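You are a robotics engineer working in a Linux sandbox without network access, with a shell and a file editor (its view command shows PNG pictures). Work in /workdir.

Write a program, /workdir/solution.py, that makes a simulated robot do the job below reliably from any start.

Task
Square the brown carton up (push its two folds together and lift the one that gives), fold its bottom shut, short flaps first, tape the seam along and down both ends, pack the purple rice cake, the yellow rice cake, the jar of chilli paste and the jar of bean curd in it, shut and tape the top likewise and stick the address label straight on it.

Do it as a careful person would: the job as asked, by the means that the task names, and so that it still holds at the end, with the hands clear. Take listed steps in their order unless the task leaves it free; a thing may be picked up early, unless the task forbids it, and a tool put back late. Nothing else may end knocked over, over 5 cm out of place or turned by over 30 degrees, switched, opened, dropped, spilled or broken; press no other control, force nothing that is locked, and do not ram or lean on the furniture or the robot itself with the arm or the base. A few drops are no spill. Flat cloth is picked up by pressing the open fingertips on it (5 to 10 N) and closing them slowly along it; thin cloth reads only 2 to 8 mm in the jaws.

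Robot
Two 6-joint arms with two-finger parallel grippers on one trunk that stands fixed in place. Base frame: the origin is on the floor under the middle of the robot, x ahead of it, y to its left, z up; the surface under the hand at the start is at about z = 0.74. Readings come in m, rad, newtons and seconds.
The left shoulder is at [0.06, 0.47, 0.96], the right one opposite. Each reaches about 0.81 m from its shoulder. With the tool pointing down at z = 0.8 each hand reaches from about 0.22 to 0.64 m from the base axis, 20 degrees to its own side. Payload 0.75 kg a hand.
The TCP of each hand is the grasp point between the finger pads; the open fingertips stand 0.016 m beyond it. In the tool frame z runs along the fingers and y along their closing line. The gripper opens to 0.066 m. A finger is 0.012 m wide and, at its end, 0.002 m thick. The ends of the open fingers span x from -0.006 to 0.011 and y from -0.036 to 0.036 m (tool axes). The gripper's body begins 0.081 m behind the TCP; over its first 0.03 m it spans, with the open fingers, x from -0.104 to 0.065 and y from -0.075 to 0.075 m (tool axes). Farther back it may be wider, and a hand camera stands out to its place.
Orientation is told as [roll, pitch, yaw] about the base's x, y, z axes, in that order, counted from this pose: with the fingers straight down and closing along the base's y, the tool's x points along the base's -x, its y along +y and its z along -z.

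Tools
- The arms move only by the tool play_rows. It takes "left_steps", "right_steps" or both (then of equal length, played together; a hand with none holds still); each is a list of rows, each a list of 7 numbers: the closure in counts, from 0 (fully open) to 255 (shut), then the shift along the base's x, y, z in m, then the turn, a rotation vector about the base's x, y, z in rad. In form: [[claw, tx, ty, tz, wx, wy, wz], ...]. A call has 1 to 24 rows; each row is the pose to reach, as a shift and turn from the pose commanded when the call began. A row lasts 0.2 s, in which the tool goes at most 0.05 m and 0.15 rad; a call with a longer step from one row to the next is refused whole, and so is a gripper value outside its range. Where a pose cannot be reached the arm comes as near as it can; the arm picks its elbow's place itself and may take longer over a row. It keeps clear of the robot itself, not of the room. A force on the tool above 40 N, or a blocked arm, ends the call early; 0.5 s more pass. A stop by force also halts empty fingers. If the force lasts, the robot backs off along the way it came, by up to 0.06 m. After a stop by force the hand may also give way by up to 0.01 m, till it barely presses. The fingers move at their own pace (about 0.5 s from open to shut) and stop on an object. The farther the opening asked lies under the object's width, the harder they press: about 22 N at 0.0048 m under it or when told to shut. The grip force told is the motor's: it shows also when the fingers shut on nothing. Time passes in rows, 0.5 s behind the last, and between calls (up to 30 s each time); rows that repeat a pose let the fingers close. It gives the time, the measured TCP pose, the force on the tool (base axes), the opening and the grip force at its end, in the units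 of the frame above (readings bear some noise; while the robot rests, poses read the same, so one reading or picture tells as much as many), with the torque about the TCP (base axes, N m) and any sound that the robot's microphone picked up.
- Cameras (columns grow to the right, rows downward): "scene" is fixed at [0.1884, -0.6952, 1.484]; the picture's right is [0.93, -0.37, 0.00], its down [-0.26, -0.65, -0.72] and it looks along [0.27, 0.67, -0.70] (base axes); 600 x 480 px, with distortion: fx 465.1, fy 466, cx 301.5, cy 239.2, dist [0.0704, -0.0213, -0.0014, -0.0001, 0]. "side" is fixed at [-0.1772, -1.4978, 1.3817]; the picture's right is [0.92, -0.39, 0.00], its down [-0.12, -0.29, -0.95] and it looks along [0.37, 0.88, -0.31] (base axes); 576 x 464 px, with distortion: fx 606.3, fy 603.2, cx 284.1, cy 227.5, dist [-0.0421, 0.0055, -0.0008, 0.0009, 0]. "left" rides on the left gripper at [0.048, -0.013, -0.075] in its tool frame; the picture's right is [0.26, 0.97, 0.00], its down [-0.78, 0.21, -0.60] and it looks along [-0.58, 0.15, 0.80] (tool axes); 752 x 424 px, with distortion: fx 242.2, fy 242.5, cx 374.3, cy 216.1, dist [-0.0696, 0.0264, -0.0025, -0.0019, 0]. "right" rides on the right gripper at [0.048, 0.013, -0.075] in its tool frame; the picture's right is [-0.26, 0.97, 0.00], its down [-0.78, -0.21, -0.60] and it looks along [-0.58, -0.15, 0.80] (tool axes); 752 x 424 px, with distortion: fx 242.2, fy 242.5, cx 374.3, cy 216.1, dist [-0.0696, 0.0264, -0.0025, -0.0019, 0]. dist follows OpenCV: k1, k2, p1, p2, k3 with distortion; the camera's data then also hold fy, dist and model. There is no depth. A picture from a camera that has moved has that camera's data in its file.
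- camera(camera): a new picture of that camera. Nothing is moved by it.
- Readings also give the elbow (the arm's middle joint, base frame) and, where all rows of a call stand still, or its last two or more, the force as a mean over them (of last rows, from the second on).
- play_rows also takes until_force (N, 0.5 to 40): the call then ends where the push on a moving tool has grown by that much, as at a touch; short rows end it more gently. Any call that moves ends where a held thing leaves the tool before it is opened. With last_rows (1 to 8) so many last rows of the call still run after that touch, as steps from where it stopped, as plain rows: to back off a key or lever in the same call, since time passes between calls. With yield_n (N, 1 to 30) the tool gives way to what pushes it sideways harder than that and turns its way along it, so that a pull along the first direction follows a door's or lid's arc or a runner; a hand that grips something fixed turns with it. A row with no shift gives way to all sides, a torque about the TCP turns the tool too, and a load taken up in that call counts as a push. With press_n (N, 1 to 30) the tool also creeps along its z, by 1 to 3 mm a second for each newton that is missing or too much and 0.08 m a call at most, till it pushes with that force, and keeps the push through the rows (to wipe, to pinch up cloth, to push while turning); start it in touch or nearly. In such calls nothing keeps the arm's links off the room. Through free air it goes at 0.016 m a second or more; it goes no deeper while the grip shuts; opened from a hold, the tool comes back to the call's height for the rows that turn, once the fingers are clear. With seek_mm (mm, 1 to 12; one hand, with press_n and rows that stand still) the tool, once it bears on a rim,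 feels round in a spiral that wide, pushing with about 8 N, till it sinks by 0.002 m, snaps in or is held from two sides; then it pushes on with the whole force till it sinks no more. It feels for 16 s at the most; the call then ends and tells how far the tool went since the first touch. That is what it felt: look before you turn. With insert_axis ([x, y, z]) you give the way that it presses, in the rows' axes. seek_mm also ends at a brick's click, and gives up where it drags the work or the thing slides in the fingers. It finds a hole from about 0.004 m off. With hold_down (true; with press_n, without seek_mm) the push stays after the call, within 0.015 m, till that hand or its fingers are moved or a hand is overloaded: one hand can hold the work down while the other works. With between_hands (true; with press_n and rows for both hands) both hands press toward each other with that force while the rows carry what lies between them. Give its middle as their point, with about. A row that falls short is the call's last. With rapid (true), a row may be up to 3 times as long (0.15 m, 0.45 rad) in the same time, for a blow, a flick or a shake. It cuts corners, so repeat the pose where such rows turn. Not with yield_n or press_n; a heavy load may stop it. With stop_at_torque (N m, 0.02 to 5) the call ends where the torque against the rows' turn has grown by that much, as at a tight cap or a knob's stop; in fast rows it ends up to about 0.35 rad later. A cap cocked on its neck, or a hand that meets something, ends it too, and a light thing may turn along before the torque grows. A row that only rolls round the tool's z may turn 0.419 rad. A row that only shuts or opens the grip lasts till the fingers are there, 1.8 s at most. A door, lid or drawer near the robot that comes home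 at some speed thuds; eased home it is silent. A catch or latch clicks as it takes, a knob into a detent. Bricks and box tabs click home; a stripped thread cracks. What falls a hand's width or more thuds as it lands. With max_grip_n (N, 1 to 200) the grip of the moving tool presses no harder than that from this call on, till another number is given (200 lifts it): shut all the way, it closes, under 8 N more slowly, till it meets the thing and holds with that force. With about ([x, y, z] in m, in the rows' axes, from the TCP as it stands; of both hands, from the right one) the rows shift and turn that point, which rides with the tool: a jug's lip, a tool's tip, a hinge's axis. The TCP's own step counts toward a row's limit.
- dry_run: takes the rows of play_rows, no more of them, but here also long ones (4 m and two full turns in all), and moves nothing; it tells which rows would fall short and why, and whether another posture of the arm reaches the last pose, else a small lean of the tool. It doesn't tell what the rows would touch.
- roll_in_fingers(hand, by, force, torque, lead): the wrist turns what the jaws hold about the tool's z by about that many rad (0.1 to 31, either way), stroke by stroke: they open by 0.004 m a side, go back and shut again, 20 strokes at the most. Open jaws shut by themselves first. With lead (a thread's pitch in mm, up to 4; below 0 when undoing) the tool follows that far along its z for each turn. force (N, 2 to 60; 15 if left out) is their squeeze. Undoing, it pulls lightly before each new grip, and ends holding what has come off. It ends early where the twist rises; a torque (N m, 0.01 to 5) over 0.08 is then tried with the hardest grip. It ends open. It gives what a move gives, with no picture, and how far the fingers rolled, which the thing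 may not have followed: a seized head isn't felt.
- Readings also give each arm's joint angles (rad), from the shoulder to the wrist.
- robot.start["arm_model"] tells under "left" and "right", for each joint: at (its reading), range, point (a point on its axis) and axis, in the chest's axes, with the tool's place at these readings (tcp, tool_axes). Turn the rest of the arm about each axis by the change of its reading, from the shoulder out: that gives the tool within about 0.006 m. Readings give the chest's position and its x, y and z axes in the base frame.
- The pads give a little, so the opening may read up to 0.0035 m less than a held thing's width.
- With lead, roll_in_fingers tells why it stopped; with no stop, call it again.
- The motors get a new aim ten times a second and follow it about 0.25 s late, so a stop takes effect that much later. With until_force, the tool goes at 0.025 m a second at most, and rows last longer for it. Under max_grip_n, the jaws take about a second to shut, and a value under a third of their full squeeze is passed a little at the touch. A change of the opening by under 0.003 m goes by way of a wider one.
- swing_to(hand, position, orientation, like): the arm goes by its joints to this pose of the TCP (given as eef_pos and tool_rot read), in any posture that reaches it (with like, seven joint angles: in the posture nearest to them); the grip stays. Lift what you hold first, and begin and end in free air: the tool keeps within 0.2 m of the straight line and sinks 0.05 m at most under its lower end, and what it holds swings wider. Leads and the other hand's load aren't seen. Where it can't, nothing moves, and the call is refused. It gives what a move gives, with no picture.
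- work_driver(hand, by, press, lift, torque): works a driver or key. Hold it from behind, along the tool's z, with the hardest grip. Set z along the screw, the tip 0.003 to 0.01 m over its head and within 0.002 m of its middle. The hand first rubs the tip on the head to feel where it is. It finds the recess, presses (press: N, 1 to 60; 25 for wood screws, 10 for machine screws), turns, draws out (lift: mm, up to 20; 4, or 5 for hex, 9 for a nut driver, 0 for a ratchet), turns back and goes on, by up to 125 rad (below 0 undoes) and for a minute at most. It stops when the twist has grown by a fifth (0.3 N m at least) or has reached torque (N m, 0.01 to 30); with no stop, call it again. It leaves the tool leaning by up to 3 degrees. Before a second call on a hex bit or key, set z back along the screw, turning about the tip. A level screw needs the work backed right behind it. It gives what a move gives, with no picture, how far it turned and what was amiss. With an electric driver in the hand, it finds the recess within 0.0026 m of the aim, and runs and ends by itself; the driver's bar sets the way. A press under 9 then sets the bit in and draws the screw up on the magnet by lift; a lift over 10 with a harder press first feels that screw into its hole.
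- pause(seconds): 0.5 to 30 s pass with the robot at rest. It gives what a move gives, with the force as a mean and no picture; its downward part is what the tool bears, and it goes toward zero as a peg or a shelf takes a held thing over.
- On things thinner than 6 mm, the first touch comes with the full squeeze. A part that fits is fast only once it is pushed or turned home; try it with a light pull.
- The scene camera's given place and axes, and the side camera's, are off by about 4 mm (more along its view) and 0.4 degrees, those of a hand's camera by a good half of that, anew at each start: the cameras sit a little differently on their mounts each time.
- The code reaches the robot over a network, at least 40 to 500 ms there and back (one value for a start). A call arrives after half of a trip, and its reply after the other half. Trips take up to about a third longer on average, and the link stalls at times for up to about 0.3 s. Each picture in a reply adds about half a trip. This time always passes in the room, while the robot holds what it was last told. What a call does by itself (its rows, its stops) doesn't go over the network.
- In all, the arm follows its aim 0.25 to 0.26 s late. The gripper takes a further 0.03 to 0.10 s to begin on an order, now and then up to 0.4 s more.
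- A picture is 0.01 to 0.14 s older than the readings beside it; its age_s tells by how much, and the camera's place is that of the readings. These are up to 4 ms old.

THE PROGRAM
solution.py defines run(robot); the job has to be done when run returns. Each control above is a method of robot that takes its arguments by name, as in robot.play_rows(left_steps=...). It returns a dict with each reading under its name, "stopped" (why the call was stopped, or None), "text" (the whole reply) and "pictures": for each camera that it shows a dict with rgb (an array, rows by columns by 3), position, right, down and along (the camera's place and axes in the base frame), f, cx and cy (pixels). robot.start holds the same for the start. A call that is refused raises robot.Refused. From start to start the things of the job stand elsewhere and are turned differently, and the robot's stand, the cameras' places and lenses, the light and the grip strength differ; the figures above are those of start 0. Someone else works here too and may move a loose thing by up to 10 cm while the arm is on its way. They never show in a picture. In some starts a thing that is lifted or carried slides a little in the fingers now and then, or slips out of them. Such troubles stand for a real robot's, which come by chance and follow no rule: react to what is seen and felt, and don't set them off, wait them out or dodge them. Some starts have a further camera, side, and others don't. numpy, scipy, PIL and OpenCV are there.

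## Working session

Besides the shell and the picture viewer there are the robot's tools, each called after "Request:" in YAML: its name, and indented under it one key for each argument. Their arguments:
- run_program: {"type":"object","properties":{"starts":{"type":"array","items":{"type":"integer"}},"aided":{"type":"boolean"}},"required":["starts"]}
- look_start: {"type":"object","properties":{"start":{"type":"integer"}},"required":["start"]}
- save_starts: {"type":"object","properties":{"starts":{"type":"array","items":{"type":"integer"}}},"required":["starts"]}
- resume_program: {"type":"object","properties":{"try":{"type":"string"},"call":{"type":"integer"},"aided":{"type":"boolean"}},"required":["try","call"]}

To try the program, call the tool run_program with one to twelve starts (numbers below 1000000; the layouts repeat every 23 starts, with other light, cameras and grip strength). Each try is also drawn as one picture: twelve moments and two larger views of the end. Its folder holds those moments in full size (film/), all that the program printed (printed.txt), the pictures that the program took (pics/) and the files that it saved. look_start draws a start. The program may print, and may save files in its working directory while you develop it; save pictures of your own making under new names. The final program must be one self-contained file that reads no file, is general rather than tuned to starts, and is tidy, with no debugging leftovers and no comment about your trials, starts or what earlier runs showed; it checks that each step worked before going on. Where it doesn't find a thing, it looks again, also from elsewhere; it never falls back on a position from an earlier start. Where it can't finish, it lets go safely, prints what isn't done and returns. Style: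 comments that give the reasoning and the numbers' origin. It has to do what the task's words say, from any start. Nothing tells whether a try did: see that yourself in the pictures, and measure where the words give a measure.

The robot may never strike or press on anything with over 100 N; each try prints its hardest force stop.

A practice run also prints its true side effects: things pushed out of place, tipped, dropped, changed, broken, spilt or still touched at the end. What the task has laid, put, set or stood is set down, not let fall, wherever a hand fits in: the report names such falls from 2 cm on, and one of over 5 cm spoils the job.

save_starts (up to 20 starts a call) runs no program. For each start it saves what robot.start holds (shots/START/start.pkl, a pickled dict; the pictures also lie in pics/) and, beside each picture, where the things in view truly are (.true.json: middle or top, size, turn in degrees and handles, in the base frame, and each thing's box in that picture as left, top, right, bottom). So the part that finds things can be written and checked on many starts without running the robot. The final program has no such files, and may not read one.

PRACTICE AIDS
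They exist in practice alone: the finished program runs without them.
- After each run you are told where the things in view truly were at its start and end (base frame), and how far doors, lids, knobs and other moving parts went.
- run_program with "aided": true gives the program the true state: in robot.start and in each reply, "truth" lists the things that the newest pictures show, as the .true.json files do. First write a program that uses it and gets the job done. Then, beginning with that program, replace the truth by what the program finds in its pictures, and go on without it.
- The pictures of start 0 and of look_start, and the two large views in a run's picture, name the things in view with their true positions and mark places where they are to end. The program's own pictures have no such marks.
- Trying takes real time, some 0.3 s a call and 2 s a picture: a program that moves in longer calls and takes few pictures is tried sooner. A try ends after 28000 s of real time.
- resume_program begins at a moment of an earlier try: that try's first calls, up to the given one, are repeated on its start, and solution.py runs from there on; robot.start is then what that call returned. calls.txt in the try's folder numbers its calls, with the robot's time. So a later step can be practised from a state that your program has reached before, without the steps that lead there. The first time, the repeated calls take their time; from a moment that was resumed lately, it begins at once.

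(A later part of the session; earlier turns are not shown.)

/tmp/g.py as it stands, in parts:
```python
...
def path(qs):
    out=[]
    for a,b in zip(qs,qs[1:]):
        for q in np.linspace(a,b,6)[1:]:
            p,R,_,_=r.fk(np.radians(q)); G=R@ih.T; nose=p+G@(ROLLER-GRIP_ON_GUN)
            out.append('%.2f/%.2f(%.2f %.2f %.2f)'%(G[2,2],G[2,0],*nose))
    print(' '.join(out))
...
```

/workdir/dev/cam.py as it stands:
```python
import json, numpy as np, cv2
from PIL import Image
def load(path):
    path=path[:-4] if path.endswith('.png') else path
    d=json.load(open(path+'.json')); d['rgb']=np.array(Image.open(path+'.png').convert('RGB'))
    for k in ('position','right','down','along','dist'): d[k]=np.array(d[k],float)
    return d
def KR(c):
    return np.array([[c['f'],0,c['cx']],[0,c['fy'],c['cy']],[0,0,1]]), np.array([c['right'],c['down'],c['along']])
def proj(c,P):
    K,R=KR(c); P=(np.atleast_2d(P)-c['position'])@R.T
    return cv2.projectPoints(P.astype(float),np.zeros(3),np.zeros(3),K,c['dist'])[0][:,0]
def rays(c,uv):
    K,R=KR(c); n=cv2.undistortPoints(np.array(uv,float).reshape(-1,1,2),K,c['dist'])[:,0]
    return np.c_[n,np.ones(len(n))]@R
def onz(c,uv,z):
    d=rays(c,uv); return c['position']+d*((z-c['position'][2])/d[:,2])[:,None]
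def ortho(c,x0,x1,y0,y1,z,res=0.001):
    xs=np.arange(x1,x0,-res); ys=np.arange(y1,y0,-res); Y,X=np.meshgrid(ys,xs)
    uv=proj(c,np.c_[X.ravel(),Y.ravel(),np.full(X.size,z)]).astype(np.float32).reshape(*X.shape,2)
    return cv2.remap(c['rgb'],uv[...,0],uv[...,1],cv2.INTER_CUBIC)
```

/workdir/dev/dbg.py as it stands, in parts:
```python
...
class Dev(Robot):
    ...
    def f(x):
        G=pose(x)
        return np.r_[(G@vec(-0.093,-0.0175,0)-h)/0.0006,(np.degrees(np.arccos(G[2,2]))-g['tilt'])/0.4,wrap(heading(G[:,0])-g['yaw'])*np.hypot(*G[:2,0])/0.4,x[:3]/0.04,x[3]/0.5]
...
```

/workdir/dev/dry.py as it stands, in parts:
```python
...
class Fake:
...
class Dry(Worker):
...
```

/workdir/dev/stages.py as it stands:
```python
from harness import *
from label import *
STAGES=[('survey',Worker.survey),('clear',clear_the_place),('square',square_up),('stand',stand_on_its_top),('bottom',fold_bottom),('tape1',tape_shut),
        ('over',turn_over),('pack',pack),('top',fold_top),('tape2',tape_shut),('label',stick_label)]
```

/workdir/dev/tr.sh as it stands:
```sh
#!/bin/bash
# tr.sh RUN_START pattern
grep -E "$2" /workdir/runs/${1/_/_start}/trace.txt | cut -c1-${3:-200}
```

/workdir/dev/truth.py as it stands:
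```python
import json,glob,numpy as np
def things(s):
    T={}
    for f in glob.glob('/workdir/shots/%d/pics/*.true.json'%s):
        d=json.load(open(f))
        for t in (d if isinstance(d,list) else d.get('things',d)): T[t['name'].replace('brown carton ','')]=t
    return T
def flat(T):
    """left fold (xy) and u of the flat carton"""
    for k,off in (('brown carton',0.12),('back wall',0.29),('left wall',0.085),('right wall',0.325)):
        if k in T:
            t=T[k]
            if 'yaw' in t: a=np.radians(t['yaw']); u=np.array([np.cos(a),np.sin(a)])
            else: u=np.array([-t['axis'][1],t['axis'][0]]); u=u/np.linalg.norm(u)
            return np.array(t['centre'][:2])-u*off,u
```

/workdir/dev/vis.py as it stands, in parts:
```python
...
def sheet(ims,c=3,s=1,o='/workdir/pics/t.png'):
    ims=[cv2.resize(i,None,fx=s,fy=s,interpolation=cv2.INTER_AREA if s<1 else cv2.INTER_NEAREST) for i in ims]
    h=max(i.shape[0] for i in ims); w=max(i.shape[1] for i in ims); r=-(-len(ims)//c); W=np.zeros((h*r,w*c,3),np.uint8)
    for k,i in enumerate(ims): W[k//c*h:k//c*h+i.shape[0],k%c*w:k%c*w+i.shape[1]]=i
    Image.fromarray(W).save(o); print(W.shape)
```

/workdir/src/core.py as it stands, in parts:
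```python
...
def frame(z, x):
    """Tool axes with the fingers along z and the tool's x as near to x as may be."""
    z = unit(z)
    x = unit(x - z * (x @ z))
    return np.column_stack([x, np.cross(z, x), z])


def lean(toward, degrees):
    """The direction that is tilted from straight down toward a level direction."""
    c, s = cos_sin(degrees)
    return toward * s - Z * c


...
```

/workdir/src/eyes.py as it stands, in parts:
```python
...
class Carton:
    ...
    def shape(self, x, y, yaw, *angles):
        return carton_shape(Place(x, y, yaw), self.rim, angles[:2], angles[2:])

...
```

```bash
cd /workdir; cat > /tmp/t.py <<'E'
import sys; sys.path[:0]=['/workdir/dev','/workdir/src']
from dry import *
w=Dry(Fake(16)); arm=w.right
for x in (0.39,0.37):
  for y in (-0.2,-0.24):
    for h,p in ((0.15,40),(0.22,15),(0.28,-10),(0.29,-25),(0.275,-38),(0.264,-42)):
        way=Way(vec(x,y,TABLE+h),frame(lean(X,p),-X)); print(x,y,h,p,[np.degrees(q).round().astype(int) for q in arm.ik(way.p,way.R,-0.3) if q[4]>0], round(np.linalg.norm(way.p-way.R[:,2]*HAND-arm.shoulder),3))
E
python3 /tmp/t.py; dev/tr.sh 069_16 "tape|gun" | tail -62 | cut -c1-150
```

```text
0.39 -0.2 0.15 40 [array([ 53,  11, 121, -59,  37,  99])] 0.347
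0.39 -0.2 0.22 15 [array([ 44,   8, 100, -12,  61,  49])] 0.433
0.39 -0.2 0.28 -10 [array([37, 19, 72,  6, 97, 37])] 0.521
0.39 -0.2 0.29 -25 [array([ 33,  28,  59,  15, 114,  37])] 0.555
0.39 -0.2 0.275 -38 [array([ 31,  37,  52,  22, 123,  38])] 0.569
0.39 -0.2 0.264 -42 [array([ 30,  39,  51,  24, 125,  38])] 0.57
0.39 -0.24 0.15 40 [array([ 49,   6, 128, -62,  33,  99])] 0.317
0.39 -0.24 0.22 15 [array([ 40,   4, 106, -11,  59,  44])] 0.409
0.39 -0.24 0.28 -10 [array([32, 14, 79,  5, 95, 32])] 0.502
0.39 -0.24 0.29 -25 [array([ 29,  23,  67,  13, 112,  31])] 0.536
0.39 -0.24 0.275 -38 [array([ 27,  32,  61,  19, 121,  32])] 0.551
0.39 -0.24 0.264 -42 [array([ 26,  34,  60,  21, 123,  32])] 0.552
0.37 -0.2 0.15 40 [array([ 56,   9, 124, -59,  38, 102])] 0.336
0.37 -0.2 0.22 15 [array([ 46,   6, 103, -12,  61,  51])] 0.421
0.37 -0.2 0.28 -10 [array([38, 16, 77,  6, 95, 38])] 0.508
0.37 -0.2 0.29 -25 [array([ 34,  24,  65,  15, 111,  37])] 0.54
0.37 -0.2 0.275 -38 [array([ 32,  32,  60,  22, 120,  38])] 0.553
0.37 -0.2 0.264 -42 [array([ 31,  35,  59,  24, 121,  37])] 0.554
0.37 -0.24 0.15 40 [array([ 52,   4, 131, -63,  35, 102])] 0.305
0.37 -0.24 0.22 15 [array([ 42,   1, 110, -12,  59,  47])] 0.396
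0.37 -0.24 0.28 -10 [array([34, 11, 84,  6, 93, 34])] 0.487
0.37 -0.24 0.29 -25 [array([ 30,  20,  73,  13, 109,  32])] 0.521
0.37 -0.24 0.275 -38 [array([ 28,  28,  67,  19, 118,  32])] 0.534
0.37 -0.24 0.264 -42 [array([ 27,  30,  67,  21, 120,  32])] 0.536
   5 find tape gun [ 0.43 -0.42 11.77] err 5,10,2 455/0.92
 247 #148 take_gun:36 r p408.5,-424.3,778.8 e-1,-4,-1 F0,1,1 w66
 247 find tape gun [ 0.42 -0.42 10.56] err -5,4,1 171/0.87
 258 #152 take_gun:42 r p400.6,-441.7,844.5 e-1,1,-4 F1,0,1 w60
 260 #153 take_gun:43 r p383.9,-446.8,807.5 e1,-1,-1 F-2,0,0 w60
 260 #154 take_gun:43 r p381.9,-447.1,809.6 e-1,-1,1 F1,-1,-2 w60
 262 #155 take_gun:44 r p376.6,-447.2,769.4 e0,0,0 F-2,0,1 w60
 263 #156 take_gun:45 r p376.9,-446.9,768.7 e1,0,0 F-2,-1,2 w22
 266 #157 take_gun:51 r p414.4,-439.6,870.7 e-1,0,2 F0,-1,-6 w22
 276 #159 take_gun:52 r p560.0,-314.8,1135.3 e3,1,-4 F6,0,-2 w22
 278 #160 draw_tape:112 l p321.1,-16.8,1018.0 e-4,-1,-2 F1,-5,0 w66
 279 #161 draw_tape:113 l p322.1,-15.7,999.1 e-3,0,-1 F0,0,1 w66
 280 #162 draw_tape:113 l p324.8,-17.3,1000.1 e0,-2,0 F-1,3,-1 w66
 282 #163 draw_tape:114 l p324.6,-16.8,949.1 e0,-1,7 F-4,4,20 w65
 284 #164 draw_tape:116 r p522.0,-148.4,970.3 e1,4,3 F-4,-3,-8 w22
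 285 #165 draw_tape:118 r p523.0,-147.7,971.0 e2,4,4 F-5,-3,-8 w22
 286 #166 draw_tape:118 r p522.9,-151.7,965.2 e2,0,-2 F3,2,-2 w22
 287 #167 draw_tape:123 r p516.4,-148.4,885.7 e1,0,1 F-5,-1,-7 w22
 288 #168 draw_tape:124 r p512.9,-144.8,881.5 e0,2,-3 F6,3,-3 w22
 289 #169 draw_tape:124 r p511.1,-143.0,880.3 e1,2,-5 F7,2,-4 w22
 290 #170 draw_tape:124 r p508.5,-141.7,879.4 e1,1,-6 F6,2,-2 w22
 290 #171 draw_tape:124 r p506.2,-141.4,878.9 e1,0,-6 F6,2,-4 w22
 291 #172 draw_tape:124 r p506.0,-142.0,877.8 e3,-2,-7 F7,1,-3 w22
 292 #173 draw_tape:124 r p505.8,-142.8,878.8 e5,-5,-6 F8,1,-2 w22
 293 #174 draw_tape:124 r p506.2,-141.3,885.6 e0,1,1 F-4,-2,-6 w22
 294 #175 draw_tape:128 r p491.9,-126.0,888.7 e-9,12,4 F4,-3,-4 w22 | l p324.8,-16.9,949.0 e0,-1,7 F-6,5,21 w65
 296 #176 draw_tape:129 r p486.4,-123.7,930.7 e-14,14,-2 F5,-3,-6 w23
 303 #178 draw_tape:130 r p464.8,-135.3,924.8 e17,-34,-26 F11,-1,-2 w24 | l p324.6,-17.1,948.9 e0,-1,7 F-5,5,21 w65
 305 #179 draw_tape:132 l p412.6,107.9,985.8 e2,0,-4 F2,-3,1 w66
 310 #180 draw_tape:133 r p330.4,-32.8,922.1 e-11,-6,-29 F1,-6,-4 w22
 315 #181 draw_tape:134 l p465.4,13.2,993.9 e-2,0,4 F3,-2,1 w66
 316 #182 draw_tape:135 l p447.9,-21.6,965.8 e9,6,6 F1,2,5 w66
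 317 #183 draw_tape:136 l p443.0,-24.1,940.0 e4,4,0 F1,2,14 w66
 319 #184 draw_tape:137 r p292.1,-2.2,923.1 e-17,2,-28 F1,-6,-6 w22
 322 #185 draw_tape:138 r p271.3,19.2,916.0 e0,-3,-1 F-2,0,-2 w22
 323 #186 draw_tape:139 r p272.9,19.8,912.8 e-1,0,-4 F-3,6,-2 w22
 324 #187 draw_tape:139 r p275.4,17.6,911.4 e-1,-1,-6 F-2,7,-4 w22
 325 #188 draw_tape:139 r p277.3,16.1,910.6 e-1,-1,-6 F-2,6,-3 w22
 325 #189 draw_tape:139 r p280.0,14.2,911.1 e-1,-1,-6 F-2,7,-3 w22
 326 #190 draw_tape:139 r p282.4,12.7,910.7 e-1,-1,-6 F-2,7,-3 w22
 327 #191 draw_tape:139 r p286.1,9.6,910.4 e0,-2,-7 F-2,6,-3 w22
 328 #192 draw_tape:139 r p286.3,9.3,910.5 e-2,-1,-7 F-2,6,-4 w22
 328 #193 draw_tape:139 r p287.8,8.2,910.6 e-3,0,-6 F-2,6,-2 w22
 329 #194 draw_tape:139 r p290.4,6.6,910.8 e-3,0,-6 F-2,5,-4 w22
 330 #195 draw_tape:139 r p293.3,4.1,910.9 e-2,-1,-6 F-2,7,-3 w22
 331 #196 draw_tape:139 r p297.2,0.9,911.2 e-1,-2,-6 F-3,5,-3 w22
 332 #197 draw_tape:139 r p298.3,0.8,910.9 e-2,-1,-6 F-2,6,-3 w22
 332 #198 draw_tape:139 r p300.4,-1.1,910.4 e-3,-1,-7 F-2,5,-4 w22
 332 (draw_tape:140) the roller did not find the near wall
 332 FAILED in tape1 Failed('the roller did not find the near wall') tape:152 tape:140
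```

```bash
cd /workdir; grep -n "def true_gun" -A22 dev/dbg.py; dev/tr.sh 069_4 "draw_tape" | sed -n 4,26p | cut -c1-120;  dev/tr.sh 069_3 "gun" | cut -c1-150| head -24; python3 - <<'E'
import sys,glob; sys.path[:0]=['/workdir/dev']
from vis import *
ims=[]
for r in ('069_start16','069_start4'):
    fs=sorted(glob.glob('/workdir/runs/%s/film/*.png'%r))[-3:-1]+sorted(glob.glob('/workdir/runs/%s/pics/*_left.png'%r),key=lambda f:int(f.split('/')[-1].split('_')[0]))[-1:]
    ims+=[cv2.resize(cv2.imread(f)[:,:,::-1],(600,int(600*cv2.imread(f).shape[0]/cv2.imread(f).shape[1]))) for f in fs]
sheet(ims,3,1)
E
```

```text
51:def true_gun(b,grip0,top=None,d=None):
52-    """the gun's true pose and the grip that it implies, from the truth"""
53-    if DRY: return grip0
54-    g=b.truth['red tape gun']; c=vec(*g['centre']); h=vec(*g['handles'][0])-c; a=b.right
55-    def pose(x): return rot(x[:3])@a.R@grip0[1].T@rot(Y*x[3])
56-    def f(x):
57-        G=pose(x)
58-        return np.r_[(G@vec(-0.093,-0.0175,0)-h)/0.0006,(np.degrees(np.arccos(G[2,2]))-g['tilt'])/0.4,wrap(heading(G[:,0])-g['yaw'])*np.hypot(*G[:2,0])/0.4,x[:3]/0.04,x[3]/0.5]
59-    r=least_squares(f,np.zeros(4)); G=pose(r.x); p,R=G.T@(a.p-c),G.T@a.R
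60-    rl=c+G@vec(0.1415,-0.0505,0)
61-    if top is not None: rl=np.array([d,np.cross(Z,d),Z])@(rl-top)
62-    print('gun: phi %.0f'%np.degrees(np.arctan2(R[0,2],-R[2,2])),'roller',rl,'psi %.0f'%(np.degrees(np.arctan2(-G[:,0]@d,-G[2,0])) if top is not None else 0),'tilt',g['tilt'],end=' ')
63-    return p,R
 328 #178 draw_tape:116 r p523.2,-135.9,966.8 e-4,3,0 F-5,-3,-7 w22
 329 #179 draw_tape:118 r p525.1,-137.0,966.4 e-3,2,-1 F-5,-4,-8 w22
 330 #180 draw_tape:118 r p526.8,-138.7,961.8 e-1,0,-5 F-5,-3,-8 w22
 331 #181 draw_tape:118 r p530.2,-141.5,962.9 e3,-3,-4 F-1,-1,-6 w22
 332 #182 draw_tape:118 r p526.8,-136.2,965.9 e-1,2,-1 F6,5,0 w22
 334 #183 draw_tape:123 r p523.0,-133.0,890.5 e1,2,6 F-6,-2,-6 w22
 335 #184 draw_tape:123 r p523.2,-133.1,887.2 e1,2,2 F5,2,-2 w22
 336 #185 draw_tape:123 r p520.5,-135.3,877.3 e-1,0,-8 F8,4,-2 w22
 337 #186 draw_tape:123 r p520.5,-135.0,885.0 e-1,0,0 F0,1,-5 w22
 338 #187 draw_tape:124 r p518.5,-133.2,883.4 e-1,0,-2 F8,3,-2 w22
 339 #188 draw_tape:124 r p516.3,-131.9,883.3 e0,0,-2 F8,2,-3 w22
 340 #189 draw_tape:124 r p513.0,-130.1,882.5 e-1,0,-3 F7,3,-2 w22
 341 #190 draw_tape:124 r p512.6,-131.0,882.2 e1,-3,-3 F7,2,-2 w22
 342 #191 draw_tape:124 r p511.8,-131.8,881.9 e3,-5,-3 F8,2,-2 w22
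 343 #192 draw_tape:124 r p513.0,-131.0,887.9 e0,-2,3 F-6,-3,-8 w22
 345 #193 draw_tape:128 r p492.1,-114.2,891.1 e-15,11,6 F0,-6,-6 w23 | l p323.2,-14.0,949.9 e-3,-4,8 F-7,5,19 w65
 347 #194 draw_tape:129 r p488.7,-114.5,931.8 e-18,11,-1 F4,-3,-7 w23
 354 #196 draw_tape:130 r p469.3,-124.0,933.2 e16,-33,-18 F11,-1,-1 w23 | l p323.4,-13.4,949.9 e-3,-4,8 F-4,4,20 w65
 356 #197 draw_tape:132 l p409.6,116.5,988.3 e2,0,-2 F2,-2,0 w66
 361 #198 draw_tape:133 r p375.5,-51.0,942.7 e32,-30,-8 F11,-10,-4 w24
 367 #199 draw_tape:134 l p468.1,23.1,989.7 e1,-1,0 F4,-3,0 w66
 368 #200 draw_tape:135 l p458.1,-5.4,970.5 e18,12,10 F5,0,6 w65
 369 #201 draw_tape:136 l p460.2,-6.7,954.6 e20,11,15 F11,-1,21 w65
   5 find tape gun [ 0.46 -0.44  8.2 ] err -11,-17,-2 478/0.90
 287 #165 take_gun:36 r p440.7,-445.0,778.1 e-3,0,-2 F0,0,2 w66
 287 find tape gun [ 0.47 -0.44  6.96] err -10,-6,-1 215/0.82
 298 #169 take_gun:42 r p442.5,-462.7,845.0 e-4,1,-4 F1,0,1 w60
 299 #170 take_gun:43 r p425.9,-464.5,807.2 e-1,1,-2 F-2,-2,1 w60
 300 #171 take_gun:43 r p427.1,-463.8,808.8 e0,2,0 F0,0,-2 w60
 302 ! take_gun:44 stopped in row 4 (right hand): the force on the tool passed its limit at 42 N (the readings are from after the stop); the commanded
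 302 #172 take_gun:44 r p444.7,-464.9,800.6 e0,0,0 F0,0,2 w60
 304 #173 take_gun:55 r p465.2,-464.1,876.1 e5,-3,7 F0,-1,-1 w60
 304 #174 take_gun:55 r p466.1,-461.5,878.3 e6,0,9 F1,0,1 w60
 314 #176 take_gun:36 r p443.5,-444.1,778.4 e-2,2,-2 F1,1,-2 w66
 314 find tape gun [ 0.49 -0.44  6.64] err -10,-6,-1 210/0.82
 326 #180 take_gun:42 r p463.6,-460.7,844.1 e-3,3,-5 F0,0,2 w60
 328 #181 take_gun:43 r p446.2,-464.2,806.3 e-1,1,-3 F-1,0,1 w60
 328 #182 take_gun:43 r p446.7,-465.3,808.2 e0,0,-1 F0,0,-2 w60
 330 ! take_gun:44 stopped in row 4 (right hand): the force on the tool passed its limit at 41 N (the readings are from after the stop); the commanded
 330 #183 take_gun:44 r p463.5,-466.9,800.1 e0,0,0 F1,-1,2 w60
 332 #184 take_gun:55 r p486.2,-466.5,875.8 e6,-5,7 F0,-1,-1 w60
 333 #185 take_gun:55 r p484.9,-462.7,875.5 e4,-1,6 F2,0,0 w60
 343 #187 take_gun:36 r p465.5,-442.5,779.1 e0,3,-1 F0,0,-2 w66
 343 find tape gun [ 0.51 -0.44  6.74] err -8,-6,-1 232/0.82
 355 #191 take_gun:42 r p481.3,-457.7,844.2 e-5,5,-5 F0,0,1 w60
 356 #192 take_gun:43 r p464.1,-460.8,806.9 e-3,4,-2 F-2,-1,1 w60
 357 #193 take_gun:43 r p467.6,-463.5,808.8 e0,1,0 F-1,0,-2 w60
(750, 1800, 3)
```

View /workdir/pics/t.png

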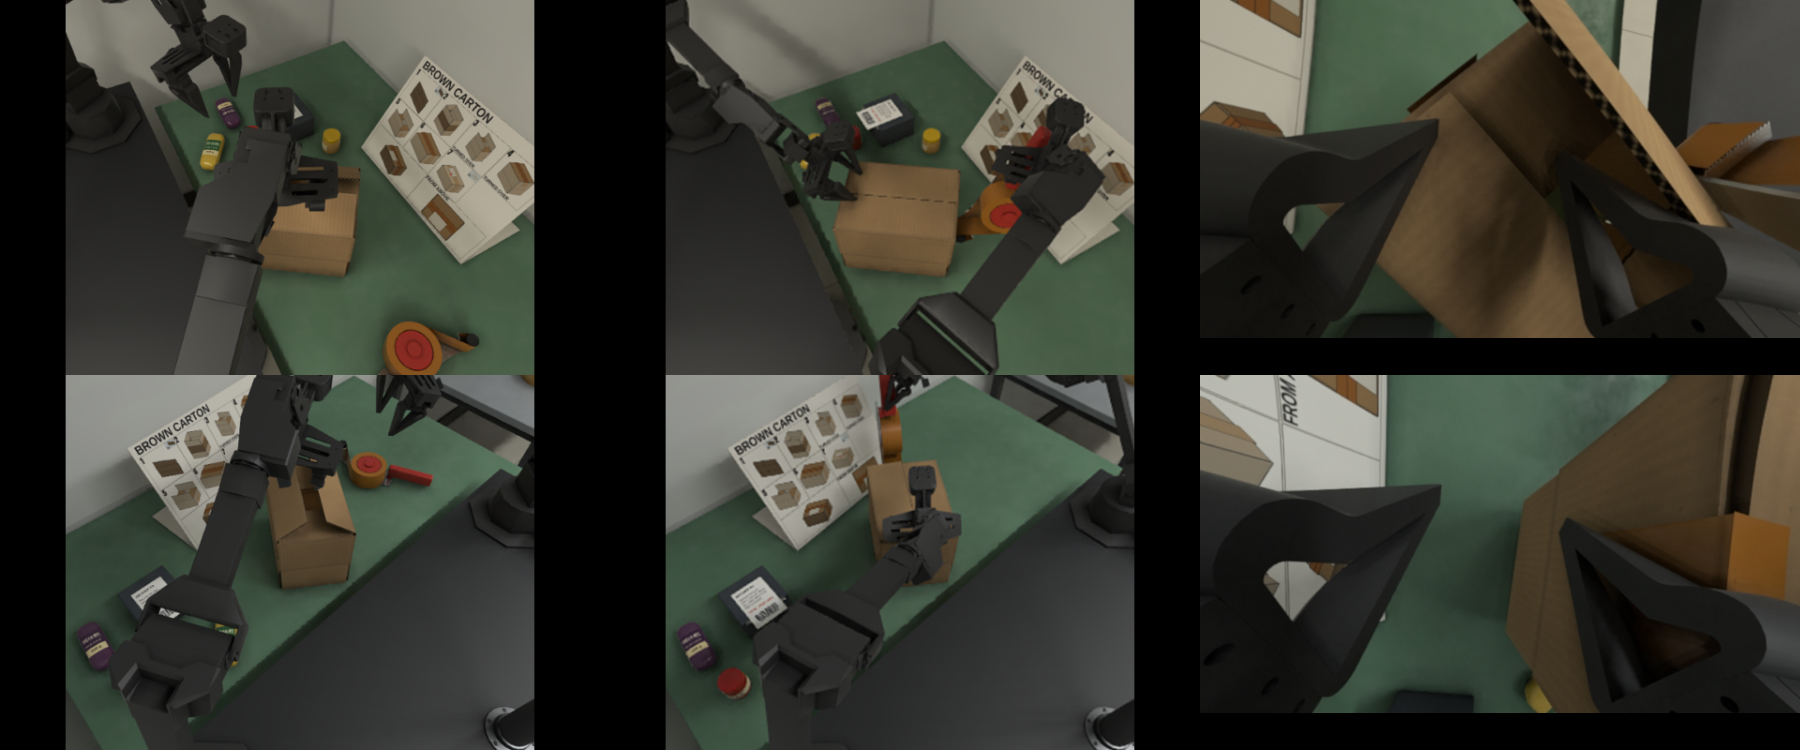

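```bash
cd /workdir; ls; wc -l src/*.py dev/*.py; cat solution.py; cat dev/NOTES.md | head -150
```

```text
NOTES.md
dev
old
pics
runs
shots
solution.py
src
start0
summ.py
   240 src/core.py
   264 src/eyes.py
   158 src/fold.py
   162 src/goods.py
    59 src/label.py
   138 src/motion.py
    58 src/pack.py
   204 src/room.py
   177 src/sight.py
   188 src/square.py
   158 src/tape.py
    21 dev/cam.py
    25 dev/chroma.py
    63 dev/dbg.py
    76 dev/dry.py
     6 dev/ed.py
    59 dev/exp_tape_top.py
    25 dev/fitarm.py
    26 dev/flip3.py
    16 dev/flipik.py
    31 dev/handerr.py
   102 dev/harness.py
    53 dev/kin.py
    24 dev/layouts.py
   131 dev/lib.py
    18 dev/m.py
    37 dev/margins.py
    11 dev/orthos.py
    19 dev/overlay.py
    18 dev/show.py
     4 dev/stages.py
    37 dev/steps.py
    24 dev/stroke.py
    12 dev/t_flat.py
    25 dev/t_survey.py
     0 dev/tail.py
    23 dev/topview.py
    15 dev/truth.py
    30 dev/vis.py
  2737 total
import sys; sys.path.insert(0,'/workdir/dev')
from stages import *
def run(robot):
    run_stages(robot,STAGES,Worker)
```

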